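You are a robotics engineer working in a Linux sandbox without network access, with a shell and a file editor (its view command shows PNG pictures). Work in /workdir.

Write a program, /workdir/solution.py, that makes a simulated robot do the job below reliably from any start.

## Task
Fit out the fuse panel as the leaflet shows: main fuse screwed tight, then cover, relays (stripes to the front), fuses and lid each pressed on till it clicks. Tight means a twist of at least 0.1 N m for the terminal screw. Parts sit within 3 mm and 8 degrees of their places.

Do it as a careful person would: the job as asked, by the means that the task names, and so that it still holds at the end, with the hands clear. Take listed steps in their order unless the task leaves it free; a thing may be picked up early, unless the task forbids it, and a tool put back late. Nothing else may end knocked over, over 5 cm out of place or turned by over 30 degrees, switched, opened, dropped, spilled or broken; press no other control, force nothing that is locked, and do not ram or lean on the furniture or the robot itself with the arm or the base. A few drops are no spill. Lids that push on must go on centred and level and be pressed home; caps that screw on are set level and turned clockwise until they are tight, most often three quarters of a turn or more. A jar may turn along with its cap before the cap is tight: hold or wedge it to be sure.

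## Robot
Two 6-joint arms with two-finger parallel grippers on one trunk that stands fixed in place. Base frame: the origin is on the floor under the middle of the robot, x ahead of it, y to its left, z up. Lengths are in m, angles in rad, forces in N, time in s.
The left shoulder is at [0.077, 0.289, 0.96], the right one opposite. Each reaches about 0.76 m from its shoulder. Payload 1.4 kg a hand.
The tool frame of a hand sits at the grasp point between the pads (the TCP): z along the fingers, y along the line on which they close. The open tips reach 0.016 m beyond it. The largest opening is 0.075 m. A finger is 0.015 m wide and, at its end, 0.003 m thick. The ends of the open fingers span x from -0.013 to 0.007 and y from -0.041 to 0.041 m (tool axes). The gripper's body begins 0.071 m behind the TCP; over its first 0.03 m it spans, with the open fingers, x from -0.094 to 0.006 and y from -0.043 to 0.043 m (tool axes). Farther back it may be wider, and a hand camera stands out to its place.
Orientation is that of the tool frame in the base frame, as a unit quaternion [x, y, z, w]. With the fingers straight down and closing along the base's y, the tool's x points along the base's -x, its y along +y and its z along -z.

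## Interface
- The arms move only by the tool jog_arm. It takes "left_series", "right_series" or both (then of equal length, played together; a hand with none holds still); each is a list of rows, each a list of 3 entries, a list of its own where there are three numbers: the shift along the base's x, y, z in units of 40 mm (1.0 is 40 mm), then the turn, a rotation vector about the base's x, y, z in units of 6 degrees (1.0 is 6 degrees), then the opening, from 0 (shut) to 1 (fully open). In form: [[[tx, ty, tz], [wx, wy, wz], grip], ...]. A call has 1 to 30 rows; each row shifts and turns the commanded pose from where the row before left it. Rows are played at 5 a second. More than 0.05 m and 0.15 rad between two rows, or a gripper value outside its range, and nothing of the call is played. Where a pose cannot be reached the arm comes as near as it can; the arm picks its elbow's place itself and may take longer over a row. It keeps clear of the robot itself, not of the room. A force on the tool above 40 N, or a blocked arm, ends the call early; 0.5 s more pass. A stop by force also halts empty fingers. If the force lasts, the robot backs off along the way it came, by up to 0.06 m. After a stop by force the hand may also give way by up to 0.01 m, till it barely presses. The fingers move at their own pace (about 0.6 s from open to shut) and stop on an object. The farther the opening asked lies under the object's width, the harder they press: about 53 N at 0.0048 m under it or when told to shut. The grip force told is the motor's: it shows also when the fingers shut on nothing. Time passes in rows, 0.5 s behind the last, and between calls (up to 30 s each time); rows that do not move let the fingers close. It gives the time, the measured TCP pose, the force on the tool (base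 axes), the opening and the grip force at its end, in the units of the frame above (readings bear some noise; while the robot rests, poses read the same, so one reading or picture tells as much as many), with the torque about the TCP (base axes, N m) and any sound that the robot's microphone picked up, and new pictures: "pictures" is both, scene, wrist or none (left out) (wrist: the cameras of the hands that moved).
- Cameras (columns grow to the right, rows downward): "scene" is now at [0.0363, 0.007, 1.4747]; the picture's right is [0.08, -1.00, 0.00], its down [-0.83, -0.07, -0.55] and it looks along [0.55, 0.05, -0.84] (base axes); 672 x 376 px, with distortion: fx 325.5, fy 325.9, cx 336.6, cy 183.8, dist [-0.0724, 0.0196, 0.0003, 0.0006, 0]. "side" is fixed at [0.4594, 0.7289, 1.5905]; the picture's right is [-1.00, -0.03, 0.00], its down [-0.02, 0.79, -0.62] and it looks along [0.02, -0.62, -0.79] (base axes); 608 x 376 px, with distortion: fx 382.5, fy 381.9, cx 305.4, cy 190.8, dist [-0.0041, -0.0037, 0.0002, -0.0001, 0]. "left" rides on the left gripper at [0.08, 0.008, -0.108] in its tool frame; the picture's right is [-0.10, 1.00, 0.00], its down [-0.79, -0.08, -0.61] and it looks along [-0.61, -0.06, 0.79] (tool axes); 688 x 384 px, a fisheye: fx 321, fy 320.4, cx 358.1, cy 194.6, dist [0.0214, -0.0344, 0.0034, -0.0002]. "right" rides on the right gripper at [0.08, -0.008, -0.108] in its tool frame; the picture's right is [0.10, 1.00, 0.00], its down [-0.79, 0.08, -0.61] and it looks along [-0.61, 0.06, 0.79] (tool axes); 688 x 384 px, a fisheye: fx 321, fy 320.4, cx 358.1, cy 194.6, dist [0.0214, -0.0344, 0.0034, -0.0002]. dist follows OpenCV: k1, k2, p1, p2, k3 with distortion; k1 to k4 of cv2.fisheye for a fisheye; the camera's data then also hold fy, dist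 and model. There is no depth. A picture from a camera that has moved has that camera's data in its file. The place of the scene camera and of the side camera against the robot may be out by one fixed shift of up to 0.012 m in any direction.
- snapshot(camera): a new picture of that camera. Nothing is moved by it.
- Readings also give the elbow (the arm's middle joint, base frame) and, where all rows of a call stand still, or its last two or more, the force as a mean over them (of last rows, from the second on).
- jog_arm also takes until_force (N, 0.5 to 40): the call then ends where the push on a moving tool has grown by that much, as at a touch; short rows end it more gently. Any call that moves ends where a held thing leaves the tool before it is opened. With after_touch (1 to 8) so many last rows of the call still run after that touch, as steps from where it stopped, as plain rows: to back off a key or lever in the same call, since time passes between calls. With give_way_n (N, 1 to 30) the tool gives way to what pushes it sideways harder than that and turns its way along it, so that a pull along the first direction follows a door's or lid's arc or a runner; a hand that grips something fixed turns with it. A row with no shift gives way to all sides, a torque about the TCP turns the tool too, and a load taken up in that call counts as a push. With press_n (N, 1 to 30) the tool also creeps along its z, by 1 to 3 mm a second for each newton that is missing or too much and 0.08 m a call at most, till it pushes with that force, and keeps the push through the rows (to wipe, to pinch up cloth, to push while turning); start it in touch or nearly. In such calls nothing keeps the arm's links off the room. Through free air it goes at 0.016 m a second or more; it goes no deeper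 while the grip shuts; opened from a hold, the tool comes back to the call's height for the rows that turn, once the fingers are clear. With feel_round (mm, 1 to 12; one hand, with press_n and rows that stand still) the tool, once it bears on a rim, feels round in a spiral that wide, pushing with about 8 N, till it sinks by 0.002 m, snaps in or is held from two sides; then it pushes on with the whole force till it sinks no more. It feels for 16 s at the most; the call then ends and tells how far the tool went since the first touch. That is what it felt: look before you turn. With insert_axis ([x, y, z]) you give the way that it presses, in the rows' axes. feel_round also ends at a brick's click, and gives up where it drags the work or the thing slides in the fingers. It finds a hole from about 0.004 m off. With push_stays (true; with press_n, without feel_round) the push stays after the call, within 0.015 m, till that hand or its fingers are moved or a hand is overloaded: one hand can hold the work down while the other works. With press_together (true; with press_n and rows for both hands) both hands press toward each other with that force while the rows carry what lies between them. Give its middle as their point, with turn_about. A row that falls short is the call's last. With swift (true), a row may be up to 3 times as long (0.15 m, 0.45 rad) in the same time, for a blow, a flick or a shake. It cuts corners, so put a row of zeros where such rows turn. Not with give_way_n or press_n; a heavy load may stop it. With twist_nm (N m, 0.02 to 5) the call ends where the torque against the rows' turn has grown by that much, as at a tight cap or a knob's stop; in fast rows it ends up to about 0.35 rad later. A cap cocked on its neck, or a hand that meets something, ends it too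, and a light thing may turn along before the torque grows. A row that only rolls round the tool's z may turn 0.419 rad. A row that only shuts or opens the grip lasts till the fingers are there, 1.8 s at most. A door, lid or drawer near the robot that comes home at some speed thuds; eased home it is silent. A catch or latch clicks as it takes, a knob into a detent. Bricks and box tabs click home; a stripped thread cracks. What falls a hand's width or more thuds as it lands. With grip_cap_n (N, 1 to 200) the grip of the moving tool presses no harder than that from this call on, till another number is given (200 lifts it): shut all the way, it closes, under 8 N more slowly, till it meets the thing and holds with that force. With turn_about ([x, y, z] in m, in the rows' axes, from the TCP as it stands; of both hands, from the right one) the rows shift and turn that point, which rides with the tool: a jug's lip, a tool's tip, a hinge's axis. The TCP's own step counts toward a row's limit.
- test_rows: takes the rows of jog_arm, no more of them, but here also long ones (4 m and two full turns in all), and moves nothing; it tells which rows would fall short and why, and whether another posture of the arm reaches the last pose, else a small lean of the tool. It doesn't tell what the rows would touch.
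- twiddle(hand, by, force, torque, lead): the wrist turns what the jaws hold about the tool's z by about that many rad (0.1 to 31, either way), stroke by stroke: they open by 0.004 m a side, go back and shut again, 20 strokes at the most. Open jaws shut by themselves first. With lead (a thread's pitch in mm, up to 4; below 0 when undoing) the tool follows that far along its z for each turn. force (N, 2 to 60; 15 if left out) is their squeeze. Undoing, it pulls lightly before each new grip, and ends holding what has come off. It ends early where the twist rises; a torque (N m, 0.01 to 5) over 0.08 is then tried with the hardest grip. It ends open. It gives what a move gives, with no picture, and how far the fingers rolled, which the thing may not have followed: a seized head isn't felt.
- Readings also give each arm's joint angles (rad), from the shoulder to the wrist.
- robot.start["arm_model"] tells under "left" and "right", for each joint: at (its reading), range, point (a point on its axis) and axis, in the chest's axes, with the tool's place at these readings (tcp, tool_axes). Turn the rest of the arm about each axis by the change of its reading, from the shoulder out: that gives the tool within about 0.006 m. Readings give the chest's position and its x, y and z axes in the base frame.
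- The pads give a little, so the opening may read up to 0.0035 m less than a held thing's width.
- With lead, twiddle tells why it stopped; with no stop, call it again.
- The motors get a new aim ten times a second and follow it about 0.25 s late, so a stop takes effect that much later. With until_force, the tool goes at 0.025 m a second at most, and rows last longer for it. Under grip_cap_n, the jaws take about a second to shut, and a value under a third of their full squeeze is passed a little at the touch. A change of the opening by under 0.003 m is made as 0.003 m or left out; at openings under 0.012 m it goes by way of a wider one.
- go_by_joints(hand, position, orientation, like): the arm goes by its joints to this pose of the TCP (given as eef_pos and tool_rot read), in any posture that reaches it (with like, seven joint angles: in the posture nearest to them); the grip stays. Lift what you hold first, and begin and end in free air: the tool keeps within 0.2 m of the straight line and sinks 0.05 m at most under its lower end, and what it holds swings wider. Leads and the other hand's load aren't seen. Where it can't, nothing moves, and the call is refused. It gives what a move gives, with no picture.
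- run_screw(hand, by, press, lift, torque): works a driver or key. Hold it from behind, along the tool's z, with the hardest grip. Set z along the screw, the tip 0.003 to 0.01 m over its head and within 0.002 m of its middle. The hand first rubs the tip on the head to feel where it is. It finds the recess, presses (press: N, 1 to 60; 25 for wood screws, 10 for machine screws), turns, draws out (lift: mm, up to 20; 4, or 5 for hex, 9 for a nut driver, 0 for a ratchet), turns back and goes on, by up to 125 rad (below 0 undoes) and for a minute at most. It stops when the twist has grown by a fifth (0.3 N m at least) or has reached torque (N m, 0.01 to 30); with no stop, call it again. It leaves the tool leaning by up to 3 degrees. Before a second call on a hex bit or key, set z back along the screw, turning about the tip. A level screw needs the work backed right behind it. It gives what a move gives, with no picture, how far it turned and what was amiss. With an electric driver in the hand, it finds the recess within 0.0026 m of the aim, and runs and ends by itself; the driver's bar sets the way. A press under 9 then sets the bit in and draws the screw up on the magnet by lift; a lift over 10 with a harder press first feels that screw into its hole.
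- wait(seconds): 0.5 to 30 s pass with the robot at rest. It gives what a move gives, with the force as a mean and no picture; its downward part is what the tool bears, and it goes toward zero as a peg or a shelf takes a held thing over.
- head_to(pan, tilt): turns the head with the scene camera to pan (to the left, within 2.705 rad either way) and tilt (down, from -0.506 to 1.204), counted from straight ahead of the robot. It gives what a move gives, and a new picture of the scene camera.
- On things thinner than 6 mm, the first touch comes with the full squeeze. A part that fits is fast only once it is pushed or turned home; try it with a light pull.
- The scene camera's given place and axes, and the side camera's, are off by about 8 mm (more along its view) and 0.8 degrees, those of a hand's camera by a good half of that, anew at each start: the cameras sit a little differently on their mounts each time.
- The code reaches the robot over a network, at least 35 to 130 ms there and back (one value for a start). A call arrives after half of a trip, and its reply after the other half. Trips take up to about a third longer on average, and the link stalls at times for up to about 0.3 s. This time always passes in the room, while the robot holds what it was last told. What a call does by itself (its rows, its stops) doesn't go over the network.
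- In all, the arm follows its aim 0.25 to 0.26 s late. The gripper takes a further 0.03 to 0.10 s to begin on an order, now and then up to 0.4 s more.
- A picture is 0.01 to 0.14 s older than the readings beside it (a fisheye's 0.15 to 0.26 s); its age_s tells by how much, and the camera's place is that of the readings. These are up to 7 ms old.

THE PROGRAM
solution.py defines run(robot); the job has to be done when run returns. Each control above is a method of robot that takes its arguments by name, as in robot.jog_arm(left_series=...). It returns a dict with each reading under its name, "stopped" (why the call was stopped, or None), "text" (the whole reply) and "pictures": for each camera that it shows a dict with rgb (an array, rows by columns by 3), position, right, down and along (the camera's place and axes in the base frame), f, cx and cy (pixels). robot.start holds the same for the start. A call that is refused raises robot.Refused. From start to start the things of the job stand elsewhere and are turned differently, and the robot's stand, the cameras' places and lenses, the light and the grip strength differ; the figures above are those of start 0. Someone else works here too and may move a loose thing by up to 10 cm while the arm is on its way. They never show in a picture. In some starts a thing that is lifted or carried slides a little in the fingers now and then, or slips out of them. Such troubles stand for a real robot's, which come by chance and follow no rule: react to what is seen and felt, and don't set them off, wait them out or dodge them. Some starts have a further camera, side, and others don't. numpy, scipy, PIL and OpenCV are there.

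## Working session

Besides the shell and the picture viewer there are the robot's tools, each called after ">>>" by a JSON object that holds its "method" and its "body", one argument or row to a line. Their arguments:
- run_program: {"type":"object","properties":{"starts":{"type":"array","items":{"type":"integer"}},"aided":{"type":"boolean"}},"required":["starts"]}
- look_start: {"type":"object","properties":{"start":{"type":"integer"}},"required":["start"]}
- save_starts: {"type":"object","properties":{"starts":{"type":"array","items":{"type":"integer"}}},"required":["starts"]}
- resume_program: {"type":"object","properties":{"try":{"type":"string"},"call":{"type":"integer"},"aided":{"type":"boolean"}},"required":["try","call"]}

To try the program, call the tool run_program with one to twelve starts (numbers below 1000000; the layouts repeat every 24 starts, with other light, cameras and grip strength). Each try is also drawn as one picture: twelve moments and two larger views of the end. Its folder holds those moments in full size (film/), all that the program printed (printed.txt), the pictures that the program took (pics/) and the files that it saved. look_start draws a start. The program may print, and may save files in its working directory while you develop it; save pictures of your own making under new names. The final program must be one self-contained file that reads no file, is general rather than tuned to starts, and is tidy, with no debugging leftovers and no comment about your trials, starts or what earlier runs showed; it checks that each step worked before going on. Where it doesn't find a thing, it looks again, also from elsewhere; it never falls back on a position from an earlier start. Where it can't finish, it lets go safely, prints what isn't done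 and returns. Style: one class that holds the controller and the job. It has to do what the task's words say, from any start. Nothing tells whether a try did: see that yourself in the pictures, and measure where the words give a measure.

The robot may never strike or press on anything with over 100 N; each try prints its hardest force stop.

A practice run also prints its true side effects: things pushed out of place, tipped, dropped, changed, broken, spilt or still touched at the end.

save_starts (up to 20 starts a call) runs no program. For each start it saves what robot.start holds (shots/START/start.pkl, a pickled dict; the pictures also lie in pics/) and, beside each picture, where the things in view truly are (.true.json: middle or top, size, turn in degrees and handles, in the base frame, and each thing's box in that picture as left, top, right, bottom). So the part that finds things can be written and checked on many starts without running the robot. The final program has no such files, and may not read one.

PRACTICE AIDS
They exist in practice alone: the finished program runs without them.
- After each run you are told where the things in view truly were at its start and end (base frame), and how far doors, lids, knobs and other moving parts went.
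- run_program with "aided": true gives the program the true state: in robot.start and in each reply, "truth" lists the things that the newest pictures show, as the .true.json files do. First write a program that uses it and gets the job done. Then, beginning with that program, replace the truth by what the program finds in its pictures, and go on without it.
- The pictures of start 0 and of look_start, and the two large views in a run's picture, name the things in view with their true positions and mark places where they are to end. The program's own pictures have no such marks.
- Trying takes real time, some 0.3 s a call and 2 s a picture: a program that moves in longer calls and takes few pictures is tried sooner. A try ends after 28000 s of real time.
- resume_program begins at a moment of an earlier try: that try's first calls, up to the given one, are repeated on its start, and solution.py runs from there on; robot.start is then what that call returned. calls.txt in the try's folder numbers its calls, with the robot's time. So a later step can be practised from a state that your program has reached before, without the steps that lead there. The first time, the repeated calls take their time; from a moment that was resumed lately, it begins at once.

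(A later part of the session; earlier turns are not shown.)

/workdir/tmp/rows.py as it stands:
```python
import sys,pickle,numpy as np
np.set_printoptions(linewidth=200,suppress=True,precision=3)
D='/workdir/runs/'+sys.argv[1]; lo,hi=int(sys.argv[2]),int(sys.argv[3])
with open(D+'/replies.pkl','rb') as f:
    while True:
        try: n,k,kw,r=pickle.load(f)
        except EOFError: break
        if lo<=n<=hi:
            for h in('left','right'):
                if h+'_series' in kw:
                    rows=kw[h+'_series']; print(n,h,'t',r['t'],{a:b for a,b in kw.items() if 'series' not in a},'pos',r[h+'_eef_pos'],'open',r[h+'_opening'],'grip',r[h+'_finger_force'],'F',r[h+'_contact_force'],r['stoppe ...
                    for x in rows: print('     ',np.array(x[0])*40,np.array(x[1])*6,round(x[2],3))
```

```bash
cd /workdir; grep -n "^\[4[0-9]\]" runs/068_start32/dbg.txt | cut -c1-330; python tmp/rows.py 068_start32 42 47 | cut -c1-260
```

```text
112:[40] locate panel 0.84 574 [-0.22 -0.88 -0.33] [-0.13  0.01 -0.05]
113:[40]    shift 0.79
114:[40] off seat [ 1.09  0.23 26.00] [ 0.25 -0.37  0.05] F [-1.10 -0.70 -1.10] 90.60
115:[41] locate panel 0.90 523 [-0.13 -0.65 -0.32] [-0.03  0.02 -0.06]
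116:[41]    shift 0.69
117:[41] off seat [-0.11 -0.38 10.88] [0.22 0.07 0.08] F [-0.40  0.10 -0.30] 92.20
118:[42] locate panel 0.90 494 [-1.50  0.56 -1.02] [-0.11  0.03  0.08]
119:[42]    shift 1.65
120:[42] off seat [-0.60 -0.57  3.55] [0.11 0.29 0.02] F [0.40 0.20 6.80] 94.30
121:[42] peck [0.00 0.00] [0.00 0.00] [-0.60 -0.57  3.55] ('truth-est', array([-13.94,   3.40,   1.53]), 'tilt', 1, 'est', np.float64(0.3))
122:[42] start turn 40 heading 12.15
123:[43] locate panel 0.88 348 [ 0.97 -0.63  0.12] [ 0.07 -0.06 -0.20]
124:[43]    shift 0.80
125:[43] off seat [ 0.55 -0.11 -0.81] [-0.51 -0.11  2.52] F [-1.80 -1.40 -1.80] 97.70
126:[45] locate panel 0.88 350 [ 1.11 -0.99  2.89] [ 0.28 -0.08 -0.33]
127:[45]    shift 2.55
128:[45] rise 4.00 0.81 [(-131.0, 0.795), (-120.0, 0.795)]
129:[45] RESULT starting screw 1 True
130:[45] ===== a orange fuse 100.60 cpu 25.38 real 342.46
131:[45] travel room 31.06 lift 0
132:[46]    << jog_arm 102.20 stopped in row 2 (right hand): the force on the tool passed its limit at 41 N (the readings are from after the stop); the commanded pose is now the measured one stops so far: 1, the hardest at 41 N | stopped in row 2 (right hand): the force on the tool passed its limit at 41 N (the readings are from
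133:[46] TROUBLE a orange fuse the right arm was stopped on its way: stopped in row 2 (right hand): the force on the tool passed its limit at 41 N (the readings are from after the stop); the commanded pose is now the measured one 
134:[47]    << jog_arm 103.80  stops so far: 1, the hardest at 41 N
135:[47] travel room 56.08 lift 0
136:[48]    << jog_arm 107.90  stops so far: 1, the hardest at 41 N
137:[49]    << head_to 109.00  stops so far: 1, the hardest at 41 N
138:[49] survey stand [ 0.50 -0.44] -84.00 0.88
139:[49] survey fuse rack [0.36 0.27] 6.00 0.58
140:[49] survey relay rack [ 0.36 -0.23] 12.00 0.76
141:[49] survey tray [ 0.55 -0.18] -13.66 0.90
142:[49] survey cover [ 0.45 -0.37] -30.00 0.74
143:[49] survey lid [0.56 0.32] 6.00 0.80
144:[49] travel room 121.92 lift 0
42 right t 94.3 {'pictures': 'wrist'} pos [0.438, -0.1118, 0.8045] open 0.0097 grip 55.9 F [0.4, 0.2, 6.8] None
      [-0.009  0.262 -2.93 ] [-0.103 -0.066 -0.04 ] 0.0
      [-0.031 -0.007 -2.005] [-0.     0.001  0.   ] 0.0
      [-0.031 -0.007 -2.005] [-0.     0.001  0.   ] 0.0
      [-1.156 -0.504 -1.992] [-0.122  0.291 -0.012] 0.0
      [-1.166 -0.508 -1.983] [-0.122  0.291 -0.012] 0.0
      [0. 0. 0.] [0. 0. 0.] 0.0
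43 right t 97.7 {'pictures': 'wrist'} pos [0.4421, -0.1113, 0.8013] open 0.0093 grip 56.4 F [-1.8, -1.4, -1.8] None
      [ 1.472  0.655 -1.86 ] [ 0.162 -0.387  0.016] 0.0
      [-1.179 -0.515 -1.979] [-0.122  0.29  -0.012] 0.0
      [0. 0. 0.] [0. 0. 0.] 0.0
      [0.186 0.273 0.026] [-0.429 -0.318 -4.964] 0.0
      [0.186 0.273 0.026] [-0.429 -0.318 -4.964] 0.0
      [0.232 0.231 0.051] [-0.429 -0.318 -4.959] 0.0
      [0.232 0.231 0.051] [-0.429 -0.318 -4.959] 0.0
      [0.271 0.184 0.075] [-0.429 -0.319 -4.954] 0.0
      [0.271 0.184 0.075] [-0.429 -0.319 -4.954] 0.0
      [0.303 0.133 0.097] [-0.428 -0.319 -4.95 ] 0.0
      [0.303 0.133 0.097] [-0.428 -0.319 -4.95 ] 0.0
      [1.247 0.405 2.657] [ 0.09  -0.319  0.042] 0.0
      [0. 0. 0.] [0. 0. 0.] 0.0
44 right t 99.2 {} pos [0.4419, -0.1129, 0.8016] open 0.0127 grip 0.1 F [1.2, 3.0, 2.6] None
      [0. 0. 0.] [0. 0. 0.] 0.211
45 right t 100.6 {'pictures': 'wrist'} pos [0.4415, -0.1129, 0.8041] open 0.0127 grip 0.0 F [0.1, 1.7, -21.1] None
      [0.116 0.026 7.717] [-0.    -0.003 -0.   ] 0.211
      [0.081 0.018 5.402] [-0.    -0.002 -0.   ] 0.211
      [0.035 0.008 2.315] [-0.    -0.001 -0.   ] 0.211
      [0. 0. 0.] [0. 0. 0.] 0.211
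46 right t 102.2 {} pos [0.4473, -0.1165, 0.8069] open 0.0154 grip 0.0 F [-1.9, -1.6, 2.0] stopped in row 2 (right hand): the force on the tool passed its limit at 41 N (the readings are from after the stop); the commanded pose is now the measured one
      [  0.19  -32.984  14.149] [-0.262  2.069  1.508] 0.211
      [ -2.598 -32.42   13.904] [-0.026  2.022  1.521] 0.211
      [ -5.283 -31.581  13.607] [0.201 1.952 1.533] 0.211
      [ -7.838 -30.48   13.26 ] [0.418 1.861 1.542] 0.211
      [-10.237 -29.134  12.864] [0.624 1.748 1.55 ] 0.211
      [-12.456 -27.563  12.42 ] [0.815 1.616 1.555] 0.211
      [-14.476 -25.788  11.931] [0.99  1.465 1.559] 0.211
      [-16.276 -23.831  11.4  ] [1.147 1.298 1.561] 0.211
      [-17.841 -21.719  10.83 ] [1.285 1.116 1.56 ] 0.211
      [-19.157 -19.477  10.225] [1.403 0.921 1.558] 0.211
      [-20.213 -17.135   9.589] [1.499 0.716 1.553] 0.211
      [-21.001 -14.72    8.926] [1.573 0.501 1.547] 0.211
      [-21.517 -12.263   8.24 ] [1.623 0.281 1.538] 0.211
      [-21.758  -9.794   7.538] [1.65  0.056 1.527] 0.211
      [-21.727  -7.344   6.824] [ 1.652 -0.17   1.515] 0.211
47 right t 103.8 {} pos [0.4434, -0.1181, 0.8385] open 0.0154 grip 0.1 F [-0.2, 0.3, -0.4] None
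      [ 0.093 -0.01   7.011] [ 0.    -0.001 -0.   ] 0.211
      [ 0.093 -0.01   7.011] [ 0.    -0.001 -0.   ] 0.211
      [ 0.093 -0.01   7.011] [ 0.    -0.001 -0.   ] 0.211
      [ 0.093 -0.01   7.011] [ 0.    -0.001 -0.   ] 0.211
      [ 0.093 -0.01   7.011] [ 0.    -0.001 -0.   ] 0.211
```

```bash
cd /workdir; sed -n 400,760p dev/job.py
```

```text
        def fit_freely(shift, angle, enough, starts):
            fits = [fit_within(shift, angle, WIDE + (2, 2))]
            if fits[0].match < enough:
                fits += [fit_within(shift, angle, WIDE + (2, 2), *start) for start in starts]
            return max(fits, key=lambda fit: merit(fit) * (1.1 if fit is fits[0] else 1))

        if thing.name == "driver":
            fit = fit_freely((8, 1, 8), (1, 10, 1), 0.7, SLIDES + [(ahead, up, 0) for ahead in (-4, 4) for up in (12, -12, -19, -26)])
        else:
            # The camera looks along the pads: of a small thing it can tell only how far up or down it has slid.
            large = thing.name == "lid"
            fit = fit_within((0.3, 0.4, 0.8), (1.5, 2.5, 1.5) if large else (0.2, 0.2, 0.2), NARROW)
            slid = (fit_freely((2.5, 0.8, 3), (3, 6, 3), 0.55 * (fit.match < 0.55), SLIDES) if large else
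                    fit_freely((0.4, 0.5, 3), (0.2, 0.2, 0.2), 0.55 * (fit.match < 0.55), SLIDES[:2]))
            if merit(slid) > 1.55 * merit(fit) and np.linalg.norm(gap(fit.pose, slid.pose)[:3]) > 1.5 * MM:
                self.note("SLID", gap(fit.pose, slid.pose)[:3] / MM, gap(fit.pose, slid.pose)[3:] / DEG)
                fit, thing.slid = slid, True
        if fit.match > (0.5 if thing.name == "driver" else 0.4):
            self.attach(thing.name, hand, fit.pose)

    # ------------------------------------------------------------ choosing a grasp
    def grasps(self, name, pose, tilts=TILTS, skews=(0,), backs=(0,)):
        """The grasps of a thing at pose that an arm can reach, the best first. Taken askew, the main fuse is held
        from corner to corner, while the cover turns as the fingers shut. A grasp may also lie nearer to the thing's end."""
        size, options = kind(name), []
        for hand, side, tilt, skew, back in itertools.product(SIDE, range(size.sides), np.array(tilts) * DEG, np.array(skews) * DEG, backs):
            spot = flat(yaw=side * 2 * np.pi / size.sides) @ flat(-back)
            depth = 9 * MM if skew else size.depth
            grasp, hold = (spot @ grasp_of(name, share * skew, tilt, depth) for share in (1, 0.25))
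            across = (size.width + (depth * np.tan(tilt) + 12 * MM * np.cos(tilt)) * abs(np.sin(skew))) / np.cos(skew)
            least = size.width
            if skew and name == "main fuse":
                grasp = hold = spot @ pinch(size.top - depth, MM, skew, tilt)
                across = least = size.width * np.cos(skew) + 27.8 * MM * abs(np.sin(skew))
            if joint_margin(hand, pose @ grasp) > -0.3 and across < 70 * MM:
                margin = min(self.reachable(hand, raised(pose @ grasp, lift)) for lift in (0, 0.04))
                if margin > 0.04:
                    options.append(SimpleNamespace(
                        hand=hand, grasp=grasp, hold=hold, tilt=tilt, skew=skew, margin=margin, widths=(least - 5 * MM, across + 2.5 * MM),
                        opening=min(across + 11 * MM, FULL_OPENING), cost=cramp(margin) + abs(tilt - 15 * DEG) + 2.5 * abs(skew) + 10 * back))
        return sorted(options, key=lambda option: option.cost)

    def any_grasps(self, name, pose, seat):
        """The grasps from all round with which an arm can take a fallen part at pose and tip it as it is at seat."""
        grasps, widths, pasts = fallen_kind(name).grasps
        (tilts, slopes), (tipped, askew) = (tilts_in(grasps, end[2, :3]) for end in (pose, seat))
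        usable = (np.abs(np.array([tilts, tipped]) - 11 * DEG).max(0) < 52 * DEG) & (slopes < 30 * DEG) & (askew < 4 * DEG)
        boxes, options = self.obstacles([name]), []
        for hand, k in itertools.product(SIDE, np.flatnonzero(usable)):
            tool = pose @ grasps[k]
            if joint_margin(hand, tool) > -0.3:
                margin = min(self.reachable(hand, backed(tool, lift)) for lift in (0, 0.05))
                option = SimpleNamespace(hand=hand, grasp=grasps[k], hold=grasps[k], tilt=tilts[k], skew=0, margin=margin,
                                         widths=widths[k] + np.array([-5, 3.5]) * MM, opening=widths[k] + 11 * MM,
                                         cost=cramp(margin) + abs(tilts[k] - 15 * DEG) / 2 + slopes[k] - 60 * pasts[k] + 1)
                if margin > 0.04 and self.roomy(option, tool, boxes):
                    options.append(option)
        return sorted(options, key=lambda option: option.cost)

    def roomy(self, option, tool, boxes):
        return self.clearance(option.hand, [tool], option.opening, boxes) > 0.3 * MM

    def plan(self, name, pose, seats, grasps=None):
        """The best grasp with which a hand can take the thing from pose to one of the seats, or None."""
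        best, boxes = None, self.obstacles([name])
        for option in self.grasps(name, pose) if grasps is None else grasps:
            if best and option.cost > best.cost:
                break
            if self.roomy(option, pose @ option.grasp, boxes):
                eye, top = carry(pose @ option.grasp, CAMERA_MOUNT[option.hand][:3, 3]), carry(pose, (0, 0, kind(name).top))
                blind = distances(np.linspace(eye, top, 16)[:12] + (0, 0, 0.02), boxes).min() < 8 * MM
                for seat in seats:
                    if joint_margin(option.hand, seat @ option.hold) > -0.3:
                        margin = min(self.reachable(option.hand, raised(seat @ option.hold, lift)) for lift in (0, 0.04))
                        cost = option.cost + cramp(margin) + 0.6 * blind
                        if margin > 0.04 and (best is None or cost < best.cost) and self.roomy(option, seat @ option.hold, boxes):
                            best = SimpleNamespace(**{**vars(option), "cost": cost}, seat=seat)
        return best

    def stopovers(self, name):
        """On what the thing could be set down to be taken anew, and a list of poses for each place there."""
        holder = self.things[name].origin[0]
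        if name == "main fuse":
            return "panel", [[self.pose("panel") @ flat(0, y * MM, -kind(name).foot, yaw * DEG) for yaw in range(0, 360, 15)]
                             for y in (-47, 0, 35)]
        if holder in (None, "relay rack"):
            return None, self.free_spots(name)
        holes = [thing.origin[1] for thing in self.things.values() if kind_word(thing.name) == kind_word(name) and thing.origin[0] == holder]
        taken = [thing.at[:3, 3] for thing in self.things.values() if thing.on == holder]
        return holder, [[self.pose(holder) @ hole @ flat(yaw=yaw * DEG) for yaw in range(0, 360, 180 if holder == "fuse rack" else 15)]
                        for hole in holes if all(np.linalg.norm(hole[:3, 3] - point) > 0.01 for point in taken)]

    def free_spots(self, name, rest=np.eye(4)):
        """Places on the table, the handiest first, where a thing could lie as rest turns it: a list of poses for each."""
        panel, points = self.pose("panel"), carry(rest, box_points(self.things[name].model))
        rest = frame(-np.r_[(points.min(0) + points.max(0))[:2] / 2, points[:, 2].min()]) @ rest
        spots = table_grid(panel[:3, 3], (0.16, 0.5), 0.02).reshape(-1, 3)
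        columns = [(pose, corners + [[0, 0, -1], [0, 0, 1]]) for pose, corners in self.obstacles([name, "leaflet"])]
        room = distances(spots + (0, 0, 0.2), columns) - np.hypot(*np.ptp(points, axis=0)[:2]) / 2
        base = min((arm_base(hand) for hand in SIDE), key=lambda base: np.linalg.norm(base - self.pose(name)[:3, 3]))
        away = (spots - base)[:, :2]
        cost = np.linalg.norm(spots - self.pose(name)[:3, 3], axis=1) + 2 * np.abs(np.hypot(*away.T) - 0.5) - 3 * np.minimum(room, 0.04)
        return [[flat(*spots[k], np.arctan2(*away[k, ::-1]) + yaw * DEG) @ rest for yaw in range(0, 360, 30)]
                for k in np.argsort(cost) if room[k] > 0.012][:60:3]

    def plan_via(self, name, grasps, holder, places, onward):
        """A plan that sets the thing down at one of the places, such that onward finds a plan from there; or None."""
        plans = []
        for poses in places if grasps else ():
            for stopover in poses:
                first = self.plan(name, self.pose(name), [stopover], grasps)
                second = first and onward(stopover)
                if second:
                    plans.append((first.cost + second.cost, first))
            if len(plans) > 8:
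                break
        return bound_for(holder, min(plans, key=lambda plan: plan[0])[1]) if plans else None

    def plan_stopover(self, name, seats):
        """A plan that sets the thing down, nearer or turned, so that it can go on from there to a seat."""
        pose, boxes = self.pose(name), self.obstacles([name])
        rough = {"cover": (range(-50, 51, 10), (0, 11 * MM, 22 * MM)), "main fuse": ((0, 45, -45, 56, -56, 67, -67), (0,))}
        grasps = self.grasps(name, pose, TILTS[4:], *rough[name]) if name in rough else self.grasps(name, pose)
        grasps = list(itertools.islice((option for option in grasps if self.roomy(option, pose @ option.grasp, boxes)), 8))
        return self.plan_via(name, grasps, *self.stopovers(name), lambda stopover: self.plan(name, stopover, seats))

    def plan_righting(self, name, seats):
        """The next move toward standing a fallen part up: to a place where it stands, or else onto its side, or else to a handier place."""
        (holder, uprights), here = self.stopovers(name), self.pose(name)
        sides = [self.free_spots(name, rest)[:10] for rest in fallen_kind(name).sides]

        def toward(places, pose):
            return places and self.plan(name, pose, sum(places, []), self.any_grasps(name, pose, places[0][0]))

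        def upright(pose):
            return bound_for(holder, toward(uprights, pose)) or seats and bound_for("panel", toward([seats], pose), final=True)

        def aside(pose):
            return bound_for(None, next(filter(None, (toward(places, pose) for places in sides)), None))

        def via(choices, onward):
            plans = (self.plan_via(name, self.any_grasps(name, here, places[0][0])[:24], None, places, onward) for places in choices if places)
            return next(filter(None, plans), None)

        return upright(here) or via(sides, upright) or via([self.free_spots(name, rest_for(here[2, :3]))[:10]], aside)

    # ------------------------------------------------------------ taking, setting down and pressing
    def pick(self, name, plan):
        hand, size, thing = plan.hand, kind(name), self.things[name]
        depth = 0.03 if thing.fallen else size.depth
        self.note("pick", name, hand, "tilt", plan.tilt / DEG, "heading", heading_of(self.pose(name) @ plan.grasp) / DEG, "margin", plan.margin)
        self.use(hand)
        self.grip[hand] = plan.opening / FULL_OPENING
        expected = self.pose(name)
        tool = expected @ plan.grasp
        self.travel(hand, tool @ flat(z=-0.075) if thing.on == "stand" else backed(tool, depth + 0.022), look=True)
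        self.sight(hand, name, span=0.02 if self.root(name) == "panel" else 0.11)
        change = gap(expected, self.pose(name))
        if np.linalg.norm(change[:3]) > 0.012 or abs(change[5]) > 8 * DEG or self.reachable(hand, self.pose(name) @ plan.grasp) < 0.02:
            self.note("MOVED", name, change[:3] / MM, change[5] / DEG)
            return
        self.move(hand, backed(self.pose(name) @ plan.grasp, min(depth + 3 * MM, 0.018)), look=True)
        self.sight(hand, name)
        self.trim(hand, 0.6)
        self.play(hand, [self.as_read(hand, backed(self.pose(name) @ plan.grasp, height))
                         for height in np.linspace(min(depth, 0.015), -0.5 * MM, 4)], look=size is KINDS["screw"])
        if size is KINDS["screw"]:
            self.centre_on(hand, name, plan.grasp)
        if np.linalg.norm(gap(self.pose(name) @ plan.grasp, self.tool(hand))[:3]) > 4 * MM:
            raise Trouble(f"the fingers did not get round the {name}")
        self.grip[hand] = 0.0
        if plan.skew:
            self.play(hand, [], 6, grip_cap_n=5)
            self.force(hand, "gently")
        self.play(hand, [], 1, grip_cap_n=FIRMLY)
        self.force(hand, "shut")
        if not plan.widths[0] < self.opening(hand) < plan.widths[1]:
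            self.set_opening(hand, plan.opening)
            thing.lost, thing.home = bool(fallen_kind(name)), (thing.on, thing.at)
            raise Trouble(f"the fingers did not shut on the {name}")
        # The pads centre and square the thing; along them it stays as it was met.
        off = gap(np.eye(4), inverse(self.pose(name) @ plan.grasp) @ self.tool(hand))
        self.note("hold", name, off[:3] / MM, off[3:] / DEG)
        at = inverse(plan.hold @ nudged(np.eye(4), off * (1, 0, 1, 0, 1, 0)))
        # The driver's handle is a little oblong: the opening tells which way round it is held.
        spin = flat(yaw=np.pi / 2 * (name == "driver" and not thing.fallen and (self.opening(hand) > 32 * MM) != (abs(at[1, 0]) > 0.7)))
        thing.home, thing.on, thing.at = (thing.on, thing.at @ spin), hand, at @ spin
        thing.tilt, thing.slid = plan.tilt, thing.fallen
        self.move(hand, raised(self.tool(hand), size.entry + 6 * MM), 8 * MM, trim=1, grip_cap_n=size.squeeze)
        self.force(hand, "lifted")
        self.check_grip(hand)

    def take(self, name, plan):
        self.things[name].goal = SimpleNamespace(final=plan.final, on=plan.holder, at=inverse(self.pose(plan.holder)) @ plan.seat)
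        self.pick(name, plan)

    def centre_on(self, hand, name, grasp):
        """Brings the open fingers, as the camera shows them, evenly round a thing that one of them alone would tip.
        Each correction comes down from above: so the joints' friction always acts alike, and the tips drag nothing."""
        for count in range(4):
            self.locate(self.wrist_view(hand), self.root(name), self.loose_on(self.root(name)), learn=False, within=4 * MM)
            off = gap(self.tool(hand), self.pose(name) @ grasp)[:3]
            self.note("centre", off @ turn((0, 0, heading_of(self.tool(hand)))) / MM)
            if count == 3 or (np.abs(off @ turn((0, 0, heading_of(self.tool(hand))))) < np.array([1.3, 0.8, 1.0]) * MM).all():
                return
            aim = frame(0.85 * off) @ self.aim[hand]
            self.play(hand, [raised(aim, height * MM) for height in (9, 9, 6, 3, 0)], look=True)

    def holding(self, hand, pose, force=0.0):
        """The aim that puts the held thing at pose and pushes it down with force."""
        at = self.held(hand).at
        return pushing(hand, self.as_read(hand, pose @ inverse(at)), at[:3, 3], (0, 0, -force))

    def height(self, hand, seat):
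        """How far the held thing is over its seat."""
        off = gap(np.eye(4), inverse(seat) @ self.pose(self.held(hand).name))
        self.note("off seat", off[:3] / MM, off[3:] / DEG, "F", np.array(self.now[f"{hand}_contact_force"]), self.now["t"])
        return off[2]

    def line_up(self, hand, root, seat, heights):
        """Brings the held thing over a seat on root, nearer and nearer, looking at both each time."""
        name = self.held(hand).name
        for k, height in enumerate(heights):
            goal = raised(self.pose(root) @ seat, height) @ inverse(self.things[name].at)
            if k == 0 and np.linalg.norm(gap(self.tool(hand), goal)[:2]) > 0.01:
                self.travel(hand, goal, look=True)
            else:
                self.move(hand, goal, 0.01, look=True, grip_cap_n=FIRMLY)
            self.sight(hand, root)
            self.check_hold(hand)
            self.height(hand, self.pose(root) @ seat)
        return self.pose(root) @ seat

    def seen_off(self, hand, root, place):
        """The held thing's shift from place as the camera shows it: under load the readings are no guide."""
        local = self.local[hand]
        self.sight(hand, root, learn=False)
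        self.height(hand, self.pose(root) @ place)
        off, self.local[hand] = (inverse(self.pose(root) @ place) @ self.pose(self.held(hand).name))[:3, 3], local
        return off

    def enter(self, hand, root, seat):
        """Lowers the held thing into its seat on root. Where it meets the rim, it is lifted and tried at the next likely spot."""
        name = self.held(hand).name
        size = kind(name)
        spots = np.mgrid[-6:6.1:0.25, -6:6.1:0.25].reshape(2, -1).T * MM
        axes = turn((0, 0, heading_of(inverse(self.things[name].at))))[:2, :2]
        left = np.ones(len(spots))
        for attempt in range(3 if size is KINDS["screw"] else 2):
            place = self.line_up(hand, root, seat, (size.hover, size.entry + 3.5 * MM)[attempt > 0:])
            odds = (1 + ((spots @ axes / (size.stray + 2 * MM * self.things[name].slid, 0.9 * MM)) ** 2).sum(1)) ** -2
            self.trim(hand, 0.6)
            lead = np.zeros(2)
            for peck in range(6):
                spot = spots[(odds * left).argmax()]
                rim = raised(place @ flat(*(spot + lead)), size.entry)
                rows = [(6, 0), (6, 0), (3.5, 0)] * (peck > 0) + [(1.5, 0), (-0.5, 0), (-2.5, 0), (-2.5, 3), (-2.5, 6)]
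                self.play(hand, [self.holding(hand, raised(rim, height * MM), force) for height, force in rows], look=True)
                off = self.seen_off(hand, root, seat)
                self.note("peck", spot / MM, lead / MM, off / MM, self.held_truth(hand))
                if off[2] < size.entry - (2.4 if self.things[name].fallen else 1.4) * MM:
                    return self.pose(root) @ seat
                for tried, weight in ((off[:2], 0.92), (spot, 0.45)):
                    left *= 1 - weight * np.exp(-(np.linalg.norm(spots - tried, axis=1) / size.play) ** 4)
                lead += np.clip(0.7 * (spot - off[:2]), -MM, MM)
            self.play(hand, [self.holding(hand, raised(rim, 8 * MM))])
        raise Trouble(f"the {name} does not go into its place")

    def release(self, hand, on, pose, look=False):
        thing = self.held(hand)
        size, rise = kind(thing.name), 0.05 if thing.fallen else kind(thing.name).depth + 8 * MM
        self.attach(thing.name, on, pose)
        thing.fallen = thing.fallen and on is None
        self.set_opening(hand, min(self.opening(hand) + (6.5 if size is KINDS["screw"] else 10) * MM, FULL_OPENING))
        self.move(hand, raised(self.tool(hand), rise), 0.01, trim=1, look=look)

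    def set_down(self, hand, on, at):
        """Puts the held thing on the table, or into a holder."""
        thing = self.held(hand)
        if on in (None, "panel"):
            self.travel(hand, raised(self.pose(on) @ at, 0.02) @ inverse(thing.at), look=True)
            if on:
                self.sight(hand, on)
            self.check_hold(hand)
            self.move(hand, raised(self.pose(on) @ at, -5 * MM) @ inverse(thing.at), 4 * MM, until_force=7)
            self.height(hand, self.pose(on) @ at)
            self.trim(hand, 1)
            thing.found = thing.askew = False
        else:
            if thing.name == "driver":
                forward = at @ flat(yaw=heading_of(inverse(thing.at)))
                self.line_up(hand, on, forward @ flat(-0.05) @ inverse(forward) @ at, (0.048,))
            place = self.enter(hand, on, at)
            heights = np.linspace(kind(thing.name).entry - 5 * MM, -MM, 5)
            self.play(hand, [self.holding(hand, raised(place, height)) for height in heights], until_force=12)
            entry = kind(thing.name).entry
            if self.height(hand, place) > (entry / 2 if thing.name == "driver" or thing.fallen else max(entry / 2, entry - 3 * MM)):
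                raise Trouble(f"the {thing.name} sticks in the {on}")
            thing.found = thing.name[-1].isdigit()
        self.release(hand, on, self.pose(on) @ at)

    def stand_up(self, name, seats=()):
        """Finds a part that has left the fingers and sets it upright, or else takes it so that it can go on one of the seats."""
        thing = self.things[name]
        for _ in range(9):
            if thing.on in SIDE and not thing.goal.final:
                self.set_down(thing.on, thing.goal.on, thing.goal.at)
            if thing.lost or thing.fallen and thing.on is None and not thing.found:
                self.find_again(name)
            if not thing.fallen or thing.on in SIDE:
                return
            if thing.found:
                plan = self.plan_righting(name, list(seats))
                thing.found = False
                if not plan:
                    break
                self.take(name, plan)
        raise Trouble(f"no grasp stands the {name} up")

    def fetch(self, name, seats):
        """Takes the thing so that it can go on one of the panel's seats, and tells with which hand and on which."""
        thing, places = self.things[name], [self.pose("panel") @ seat for seat in seats]
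        for _ in range(8):
            if thing.lost or thing.fallen:
                self.stand_up(name, places if kind_word(name) == "fuse" else ())
            if thing.on in SIDE and thing.goal.final:
                seat = thing.goal.at
                if kind_word(name) != "screw":
                    # Should the rest go amiss, the next attempt puts the part back and takes it anew.
                    thing.goal = SimpleNamespace(final=False, on=thing.home[0], at=thing.home[1])
                return thing.on, seat
            if thing.on in SIDE:
                self.set_down(thing.on, thing.goal.on, thing.goal.at)
            if not self.things[self.root(name)].found:
                self.overlook(self.root(name))
            # A thing that lies askew is first set down where it comes to rest level.
            plan = (thing.askew and self.plan_stopover(name, places) or bound_for("panel", self.plan(name, self.pose(name), places), final=True)
                    or self.plan_stopover(name, places))
            if not plan:
                break
            self.take(name, plan)
        raise Trouble(f"no grasp takes the {name} to its place")

    def press(self, hand, aim, point, limit):
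        """Pushes down with a point of the tool, harder and harder, until a click is heard or the force is at its limit."""
        for force in (14, 21, *range(28, 65, 4)):
            stopped = self.clicked or self.play(hand, [pushing(hand, aim, point, (0, 0, -f)) for f in (force - 4, force)], 1)
            self.force(hand, f"press {force}")
            if stopped or self.clicked or self.now[f"{hand}_contact_force"][2] > limit:
                break
        self.play(hand, [aim])

    def press_with_tips(self, hand, name):
        """Presses on the top of a thing with shut fingers until it clicks."""
        tool, top = self.tool(hand), self.pose(name) @ flat(z=kind(name).top)
        top = flat(*top[:3, 3]) @ pinch(0, 0, heading_of(tool), tilt_of(tool))
        self.grip[hand] = 0.0
        self.move(hand, raised(top, 0.014), trim=1, still=3, look=True)
        self.locate(self.wrist_view(hand), "panel", [name])
        self.move(hand, raised(top, 2 * MM), 4 * MM)
        self.press(hand, self.as_read(hand, top), CORNER, 33)
```

```bash
cd /workdir; sed -n 760,1060p dev/job.py
```

```text
        self.press(hand, self.as_read(hand, top), CORNER, 33)
        self.move(hand, raised(top, 0.025), 0.01, trim=0)

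    def click_in(self, name, seats):
        hand, seat = self.fetch(name, seats)
        size, self.clicked = kind(name), False
        place = self.enter(hand, "panel", seat)
        for limit in (31, 34):
            self.play(hand, [self.holding(hand, raised(place, height), 4) for height in np.linspace(size.entry - 5 * MM, 0, 4)])
            self.press(hand, self.holding(hand, place), self.things[name].at[:3, 3], limit)
            if self.clicked:
                break
            if self.seen_off(hand, "panel", seat)[2] > size.entry - 1.4 * MM:
                raise Trouble(f"the {name} is not in its place")
        self.release(hand, "panel", place)
        self.things[name].found = True
        if not self.clicked:
            self.press_with_tips(hand, name)
        if not self.clicked:
            raise Trouble(f"the {name} did not click")
        self.things[name].fast = True

    # ------------------------------------------------------------ the main fuse and its screws
    def lay_main_fuse(self):
        hand, seat = self.fetch("main fuse", both_ways(0, -113, 14.3))
        place = self.enter(hand, "panel", seat)
        self.play(hand, [self.holding(hand, raised(place, -0.5 * MM), force) for force in (3, 0)])
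        self.release(hand, "panel", place, look=True)
        fit = self.fit_part(self.sight(hand, "panel"), "main fuse", spread(np.array([2, 2, 1.5]), np.array([3, 3, 3])))
        off = gap(self.pose("main fuse"), fit.pose)
        self.note("LAID", off[:3] / MM, off[3:] / DEG, fit.match)
        self.things["main fuse"].found = fit.match < 0.55 or (np.abs(off[:3]).max() < 3 * MM and np.abs(off[3:]).max() < 8 * DEG)
        if not self.things["main fuse"].found:
            raise Trouble("the main fuse does not lie on its posts")

    def first_turn(self, hand, seats):
        """Of seats that lie all round, clockwise, the few in a row through which the hand can best turn the held screw."""
        boxes, body, ease = self.obstacles(), self.bulk("main fuse")[:1], []
        for seat in seats:
            tool = self.pose("panel") @ seat @ inverse(self.held(hand).at)
            margin = min(self.reachable(hand, raised(tool, lift)) for lift in (0, 0.03))
            ease.append(min(2.5 * margin - 0.1, 1 + margin / 20, self.clearance(hand, [tool], 0.013, body) / (5 * MM),
                            0.6 + self.clearance(hand, [tool], 0.013, boxes) / (2.5 * MM)))
        runs = [np.minimum.accumulate(np.roll(ease, -k)[:5]) for k in range(len(seats))]
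        first = np.argmax([2 * run[0] + run.clip(0, 0.3).sum() + 0.2 * (run > 0).sum() for run in runs])
        return (2 * seats)[first:first + max((runs[first] > 0).sum(), 2)]

    def start_screw(self, name, post):
        """Puts a screw into its post and gives it a first turn by hand. Let go any higher than the thread, it would topple."""
        seats = [raised(post, THREAD) @ flat(yaw=-yaw * DEG) for yaw in range(0, 360, 10)]
        hand, _ = self.fetch(name, seats)
        seats = self.first_turn(hand, seats)
        place = self.enter(hand, "panel", seats[0])
        self.note("start turn", len(seats) * 10 - 10, "heading", heading_of(self.tool(hand)) / DEG)
        for count in range(3):
            turns = seats[::-1] + seats if count else seats[:1] + seats
            rows = [(turns[0], 2)] + [(seat, 5 + 2 * count) for seat in turns] + [(seats[-1], 1)]
            self.play(hand, [self.holding(hand, raised(self.pose("panel") @ seat, -MM), force) for seat, force in rows], look=True)
            if self.seen_off(hand, "panel", seats[-1])[2] < 1.7 * MM:
                break
        self.release(hand, "panel", place, look=True)
        self.sight(hand, "panel")
        rise = self.seen_rise(hand, post)
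        if rise is not None and rise < 2 * MM:
            raise Trouble(f"the {name} does not stand in its post")

    def stroke_room(self, hand, at, post):
        """The lowest and highest yaw of the driver, held as at says, that the arm reaches over a post."""
        axis, boxes = self.pose("panel") @ raised(post, HEAD), self.obstacles(["driver"])
        away = axis[:3, 3] - arm_base(hand)
        middle = np.arctan2(away[1], away[0]) - heading_of(axis @ inverse(at))

        def free(yaw):
            tool = axis @ flat(yaw=yaw) @ inverse(at)
            return self.reachable(hand, raised(tool, 0.005)) > 0.07 and self.clearance(hand, [tool], 0.034, boxes) > 0

        return [middle + sign * 4 * DEG * len(list(itertools.takewhile(free, middle + sign * np.arange(4, 65, 4) * DEG))) for sign in (-1, 1)]

    def driver_well_held(self):
        """Whether enough of the handle's thick part lies between the pads, at about the angle at which it was taken."""
        driver = self.things["driver"]
        x, _, z = carry(driver.at, np.outer(np.arange(63, 90), (0, 0, MM))).T / MM
        return ((x < 6) & (z < 16) & (x > z - 22)).sum() > 12 and abs(tilt_of(driver.at) - driver.tilt) < 15 * DEG

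    def fetch_driver(self):
        driver = self.things["driver"]
        for _ in range(5):
            if driver.lost or driver.fallen:
                self.stand_up("driver")
            if driver.on in SIDE:
                self.check_hold(driver.on)
                if self.driver_well_held():
                    return driver.on
                self.put_driver_back()
            if not self.things["stand"].found:
                self.overlook("stand")
            pose, options = self.pose("driver"), []
            for option in self.grasps("driver", pose, range(30, 71, 5)):
                if self.clearance(option.hand, [pose @ option.grasp], option.opening, self.obstacles(["driver"])) > 0:
                    sweep = min(np.ptp(self.stroke_room(option.hand, inverse(option.grasp), post)) for post in POSTS)
                    options.append((4 * min(sweep, 104 * DEG) + min(sweep, 120 * DEG) / 2 + min(option.margin, 0.4) / 2 - option.tilt, option))
            if options:
                self.pick("driver", max(options, key=lambda option: option[0])[1])
        raise Trouble("no grasp takes the screwdriver")

    def twist(self, hand):
        """The torque with which the screw resists the driver."""
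        force = self.now.get(f"{hand}_mean force", self.now[f"{hand}_contact_force"])
        return self.now[f"{hand}_ft_torque"][2] + np.cross(self.tool(hand)[:3, 3] - self.pose("driver")[:3, 3], force)[2]

    def seen_rise(self, hand, post):
        """How far a screw stands up from the copper tab on its post, by how much of the tab it hides; None if none shows."""
        view, tab = self.wrist_view(hand), self.pose("panel") @ post
        spots = np.mgrid[-7:7.1:0.5, -7.5:7.6:0.5, :1].reshape(3, -1).T * MM
        pixels = project(view, carry(tab, spots))
        solids = solids_of(self.assembly("panel", ["screw 0", "screw 1"]), self.pose("panel"), 0.1 * MM)
        shown = in_picture(view, pixels) & ~hidden(view.pose[:3, 3], carry(tab, spots), solids)
        if shown.sum() < 300:
            return None
        red, _, blue = ((sample(view.rgb, pixels[None, shown])[0] + 4) / table_colour(view)).T
        copper = np.clip((red - blue) / (red + blue), -0.1, 0.25)
        slope = carry(inverse(tab), view.pose[:3, 3]) - spots[shown]
        slope, spots = slope[:, :2] / slope[:, 2:], spots[shown, :2] / MM

        def covers(low, high, radius):
            height = np.clip(-(spots * slope).sum(1) / (slope ** 2).sum(1), low, high)
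            return np.clip(radius - np.linalg.norm(spots + height[:, None] * slope, axis=1) + 0.5, 0, 1)

        # Blur and shade make the screw look somewhat taller and its travel shorter than they are.
        rises = np.arange(-1, 10, 0.2)
        fits = [np.corrcoef(-copper, np.max([covers(rise + 2, rise + 4, 5.2), covers(rise, rise + 2, 4), covers(0, rise, 2.7)], 0))[0, 1]
                for rise in rises]
        self.note("rise", rises[np.argmax(fits)], max(fits), self.screw_truth())
        return (rises[np.argmax(fits)] - 1.1) / 0.78 * MM if max(fits) > 0.75 else None

    def stray(self, hand):
        """By how much the held thing truly lies off the place where the hand's aim should have put it."""
        thing = self.held(hand)
        self.sight(hand, "panel", learn=False)
        self.check_hold(hand)
        return gap(true_tool(hand, self.aim[hand], self.errors[hand]) @ thing.at, self.pose(thing.name))

    def tighten(self, name, post):
        """Runs a screw down in quarter turns: the leaning hand swings round it, lifts the tip and swings back."""
        hand, driver = self.fetch_driver(), self.things["driver"]
        low, high = self.stroke_room(hand, driver.at, post)
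        last, middle, first = yaws = (low + high) / 2 + np.array([-0.5, 0, 0.5]) * STROKE
        rise = (inverse(post) @ self.things[name].at)[2, 3]
        self.note("strokes", (high - low) / DEG, "from", heading_of(flat(yaw=first) @ inverse(self.things["driver"].at)) / DEG)

        def tip(yaw, height, force=0.0):
            """Under load the hand also draws back or pushes on, to undo what the driver has pivoted in the fingers."""
            stray = np.array([np.interp(yaw, yaws, column) for column in strays.T])
            draw = np.clip(0.7 * (tilt_of(driver.at) - driver.tilt) / DEG, -3, 3) * min((first - yaw) / (30 * DEG), 1) * (force > 5) * MM
            ahead = turn((0, 0, heading_of(inverse(driver.at))))[:, 0]
            spot = self.pose("panel") @ raised(post, rise + HEAD + height * MM) @ flat(yaw=yaw) @ frame(-draw * ahead)
            return self.holding(hand, self.local[hand] @ nudged(spot, -stray), force)

        def back(yaw, height=4.5):
            return [tip(y, height) for y in (yaw, *eased(yaw, first, 7))] + [tip(first, 3), tip(first, 1.5)]

        self.line_up(hand, "panel", raised(post, rise + HEAD) @ flat(yaw=first), (0.035, 0.011))
        self.trim(hand, 0.5)
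        strays = np.tile(self.stray(hand), (3, 1))
        rises, weight = [], self.now[f"{hand}_contact_force"][2]
        for k in (1, 0):
            self.play(hand, [tip(yaw, 10) for yaw in eased(yaws[k + 1], yaws[k], 6)], look=True)
            with contextlib.suppress(Trouble):
                strays[:k + 1] = self.stray(hand)
        idle = [self.twist(hand)]
        self.play(hand, back(last, 8), look=True, swift=True)
        while len(rises) < 16 or rises[-16] - rise > 0.8 * MM:
            rises.append(rise)
            for attempt in range(3):
                error = self.stray(hand) - strays[2]
                self.note("hover", len(rises) - 1, error[:3] / MM, "tilt", np.arccos(-self.things["driver"].at[2, 2]) / DEG, self.screw_truth())
                if self.now[f"{hand}_contact_force"][2] > weight + 4.5:
                    error[2] = min(error[2], 0)
                strays[2] += 0.6 * error
                if np.linalg.norm(error[:2]) < 2 * MM and abs(error[2]) < 2.5 * MM:
                    break
                self.play(hand, back(first - 15 * DEG)[::3], look=True, swift=True)
            if not self.driver_well_held():
                self.play(hand, [tip(first, height) for height in (6, 12, 18, 24)])
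                raise Trouble("the screwdriver has slid in the fingers")
            seen = self.seen_rise(hand, post)
            rise = rise if seen is None else np.clip(0.7 * rise + 0.3 * seen, 0, THREAD + MM)
            path = np.linspace(first - 2 * DEG, last, 17)[1:] if rise < 1.1 * MM else eased(first - 2 * DEG, last, 9)
            turning = [tip(first - 1 * DEG, -1), tip(first - 2 * DEG, -2.5, 3)] + [tip(yaw, -2.5, 7.5) for yaw in path]
            stopped = self.play(hand, turning, swift=True, twist_nm=0.15)
            self.check_grip(hand)
            yaw = middle + wrap(yaw_of(inverse(self.pose("panel")) @ self.pose("driver")) - middle) if stopped else last
            height = self.height(hand, self.pose("panel") @ raised(post, HEAD + rise))
            self.note("turned", (first - yaw) / DEG, "twist", self.twist(hand), height / MM)
            if height < -8 * MM and seen is None:
                self.play(hand, [tip(yaw, height) for height in (0, 6, 12, 18)])
                raise Trouble(f"the screwdriver does not meet the {name}")
            for nudge in range(14 if stopped else 0):
                twist = self.twist(hand) - np.median(idle)
                if twist >= TIGHT or yaw < last - 4 * DEG or (nudge > 3 and twist < 0.08):
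                    break
                yaw -= 2.5 * DEG
                self.play(hand, [tip(yaw, -2.5, 8)], 2)
                self.note("twist", self.twist(hand), self.height(hand, self.pose("panel") @ raised(post, HEAD)), self.screw_truth())
            twist, rise = self.twist(hand) - np.median(idle), max(rise - 0.23 * MM * (height < 0), 0)
            idle.append(self.twist(hand))
            yaw += (2.5 + 4 * max(twist, 0)) * DEG
            if twist >= TIGHT and rise < 1.5 * MM:
                self.play(hand, [tip(yaw, height) for height in (-2.5, -2.5, 1, 6, 12, 18)])
                self.note("lifted", self.screw_truth())
                self.things[name].at = post
                return
            self.things[name].at = raised(post, rise)
            self.play(hand, [tip(yaw, -1)] * (2 if twist > 0.1 else 0) + back(yaw), look=True, swift=True)
        raise Trouble(f"the {name} does not get tight")

    # ------------------------------------------------------------ the job
    def get_ready(self):
        self.survey()
        for hand in SIDE:
            self.find_mount(hand)

    def put_driver_back(self):
        driver = self.things["driver"]
        if driver.lost or driver.fallen:
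            self.stand_up("driver")
        if driver.on in SIDE:
            self.set_down(driver.on, "stand", flat(0, 0, 6 * MM, yaw_of(driver.home[1])))

    def next_of(self, word, colour):
        parts = [thing for name, thing in self.things.items()
                 if name.startswith(word + " ") and name[-1].isdigit() and colour_of(thing.model) == colour and not thing.fast]
        return min(parts, key=lambda thing: thing.on == word + " rack").name

    def click_next(self, word, colour, seats):
        self.click_in(self.next_of(word, colour), seats)

    def steps(self):
        yield "finding the parts", self.get_ready
        yield "laying the main fuse", self.lay_main_fuse
        for k in (0, 1):
            yield f"starting screw {k}", partial(self.start_screw, f"screw {k}", POSTS[k])
        for k in (0, 1):
            yield f"tightening screw {k}", partial(self.tighten, f"screw {k}", POSTS[k])
        yield "putting the screwdriver back", self.put_driver_back
        yield "the cover", partial(self.click_in, "cover", both_ways(0, -113, 0))
        for colour, x, y in RELAY_PLACES:
            yield f"a {colour} relay", partial(self.click_next, "relay", colour, both_ways(x, y, 0)[:1])
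        for colour, x, y in FUSE_PLACES:
            yield f"a {colour} fuse", partial(self.click_next, "fuse", colour, both_ways(x, y, 0))
        yield "the lid", partial(self.click_in, "lid", both_ways(0, 0, -8.4))

    def recover(self, afresh):
        """Lifts the hands into free air and looks the table over again. Afresh, a held thing is put back first."""
        for hand in SIDE:
            tool, thing = self.tool(hand), self.held(hand)
            if tool[2, 3] < TABLE + 0.12:
                self.move(hand, raised(tool, 0.035), 8 * MM, trim=1)
            if thing:
                self.check_grip(hand)
                if afresh or thing.home[0] and not self.things[thing.home[0]].found:
                    self.survey()
                if afresh:
                    self.set_down(hand, *thing.home)
        if not any(map(self.held, SIDE)):
            self.survey()

    def attempt(self, label, step):
        for count in range(7):
            try:
                if count:
                    self.recover(count % 3 == 2)
                step()
                return True
            except Exception as trouble:
                print(f"{label}: {trouble}")
                self.note("TROUBLE", label, trouble, "" if isinstance(trouble, Trouble) else __import__("traceback").format_exc())
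        return False

    def let_go(self, hand):
        """Puts what the hand holds back where it came from, or else on a free spot of the table."""
        thing = self.held(hand)
        spots = (pose for poses in self.free_spots(thing.name) for pose in poses if self.reachable(hand, pose @ inverse(thing.at)) > 0.05)
        for place in [thing.home] + [(None, pose) for pose in itertools.islice(spots, 2)]:
                if self.held(hand):
                    self.move(hand, raised(self.tool(hand), 0.03), 8 * MM, trim=1)
                    self.set_down(hand, *place)

    def run(self):
        steps = list(self.steps())
        while steps and self.attempt(*steps[0]):
            del steps[0]
        for hand in filter(self.held, SIDE):
            self.let_go(hand)
        for hand in SIDE:
                self.park(hand)
        print("Not done: " + ", ".join(label for label, _ in steps) if steps else "The fuse panel is fitted out.")
```

```bash
cd /workdir; ls runs/068_start32/v | head -60 | tr '\n' ' '; cat tmp/crop.py; cat tmp/multi.py
```

```text
0004.pkl 0005.pkl 0006.pkl 0007.pkl 0008.jpg 0008.pkl 0009.jpg 0009.pkl 0010.jpg 0010.pkl 0011.jpg 0011.pkl 0012.jpg 0012.pkl 0013.jpg 0013.pkl 0014.jpg 0014.pkl 0018.jpg 0018.pkl 0019.jpg 0019.pkl 0020.jpg 0020.pkl 0023.jpg 0023.pkl 0024.jpg 0024.pkl 0025.jpg 0025.pkl 0026.jpg 0026.pkl 0029.jpg 0029.pkl 0030.jpg 0030.pkl 0031.jpg 0031.pkl 0032.jpg 0032.pkl 0034.jpg 0034.pkl 0035.jpg 0035.pkl 0036.jpg 0036.pkl 0037.jpg 0037.pkl 0040.jpg 0040.pkl 0041.jpg 0041.pkl 0042.jpg 0042.pkl 0043.jpg 0043.pkl 0045.jpg 0045.pkl 0050.jpg 0050.pkl import sys,cv2,numpy as np,glob
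# usage: crop.py run n1 n2 ... [--box x0,y0,x1,y1] [--cols k] [--k zoom]
a=sys.argv[1:]; opt={'--box':'400,130,960,560','--cols':'2','--k':'1'}
for k in list(opt):
    if k in a: i=a.index(k); opt[k]=a[i+1]; del a[i:i+2]
run=glob.glob(f'/workdir/runs/{a[0]}*')[0]; x0,y0,x1,y1=map(int,opt['--box'].split(',')); c=int(opt['--cols']); k=float(opt['--k'])
ims=[]
for n in a[1:]:
    im=cv2.imread(f'{run}/v/{int(n):04d}.jpg')[y0:y1,x0:x1].copy(); im=cv2.resize(im,None,fx=k,fy=k,interpolation=cv2.INTER_AREA if k<1 else cv2.INTER_CUBIC); cv2.putText(im,n,(4,16),0,0.5,(0,255,255),1,cv2.LINE_AA); ims.append(im)
while len(ims)%c: ims.append(ims[0]*0)
cv2.imwrite('/workdir/tmp/a.png',np.vstack([np.hstack(ims[i:i+c]) for i in range(0,len(ims),c)]))
import sys,cv2,numpy as np,glob
# usage: multi.py run:start:n ... [--box] [--cols] [--k]
a=sys.argv[1:]; opt={'--box':'300,100,1060,700','--cols':'4','--k':'0.55'}
for k in list(opt):
    if k in a: i=a.index(k); opt[k]=a[i+1]; del a[i:i+2]
x0,y0,x1,y1=map(int,opt['--box'].split(',')); c=int(opt['--cols']); k=float(opt['--k']); ims=[]
for w in a:
    r,st,ns=w.split(':')
    for n in ns.split(','):
        im=cv2.imread(f'/workdir/runs/{r}_start{st}/v/{int(n):04d}.jpg')
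        if im is None: im=np.zeros((768,1376,3),np.uint8)
        im=cv2.resize(im[y0:y1,x0:x1],None,fx=k,fy=k,interpolation=cv2.INTER_AREA if k<1 else cv2.INTER_CUBIC); cv2.putText(im,f'{st}:{n}',(4,16),0,0.5,(0,255,255),1,cv2.LINE_AA); ims.append(im)
while len(ims)%c: ims.append(ims[0]*0)
cv2.imwrite('/workdir/tmp/a.png',np.vstack([np.hstack(ims[i:i+c]) for i in range(0,len(ims),c)]))
```

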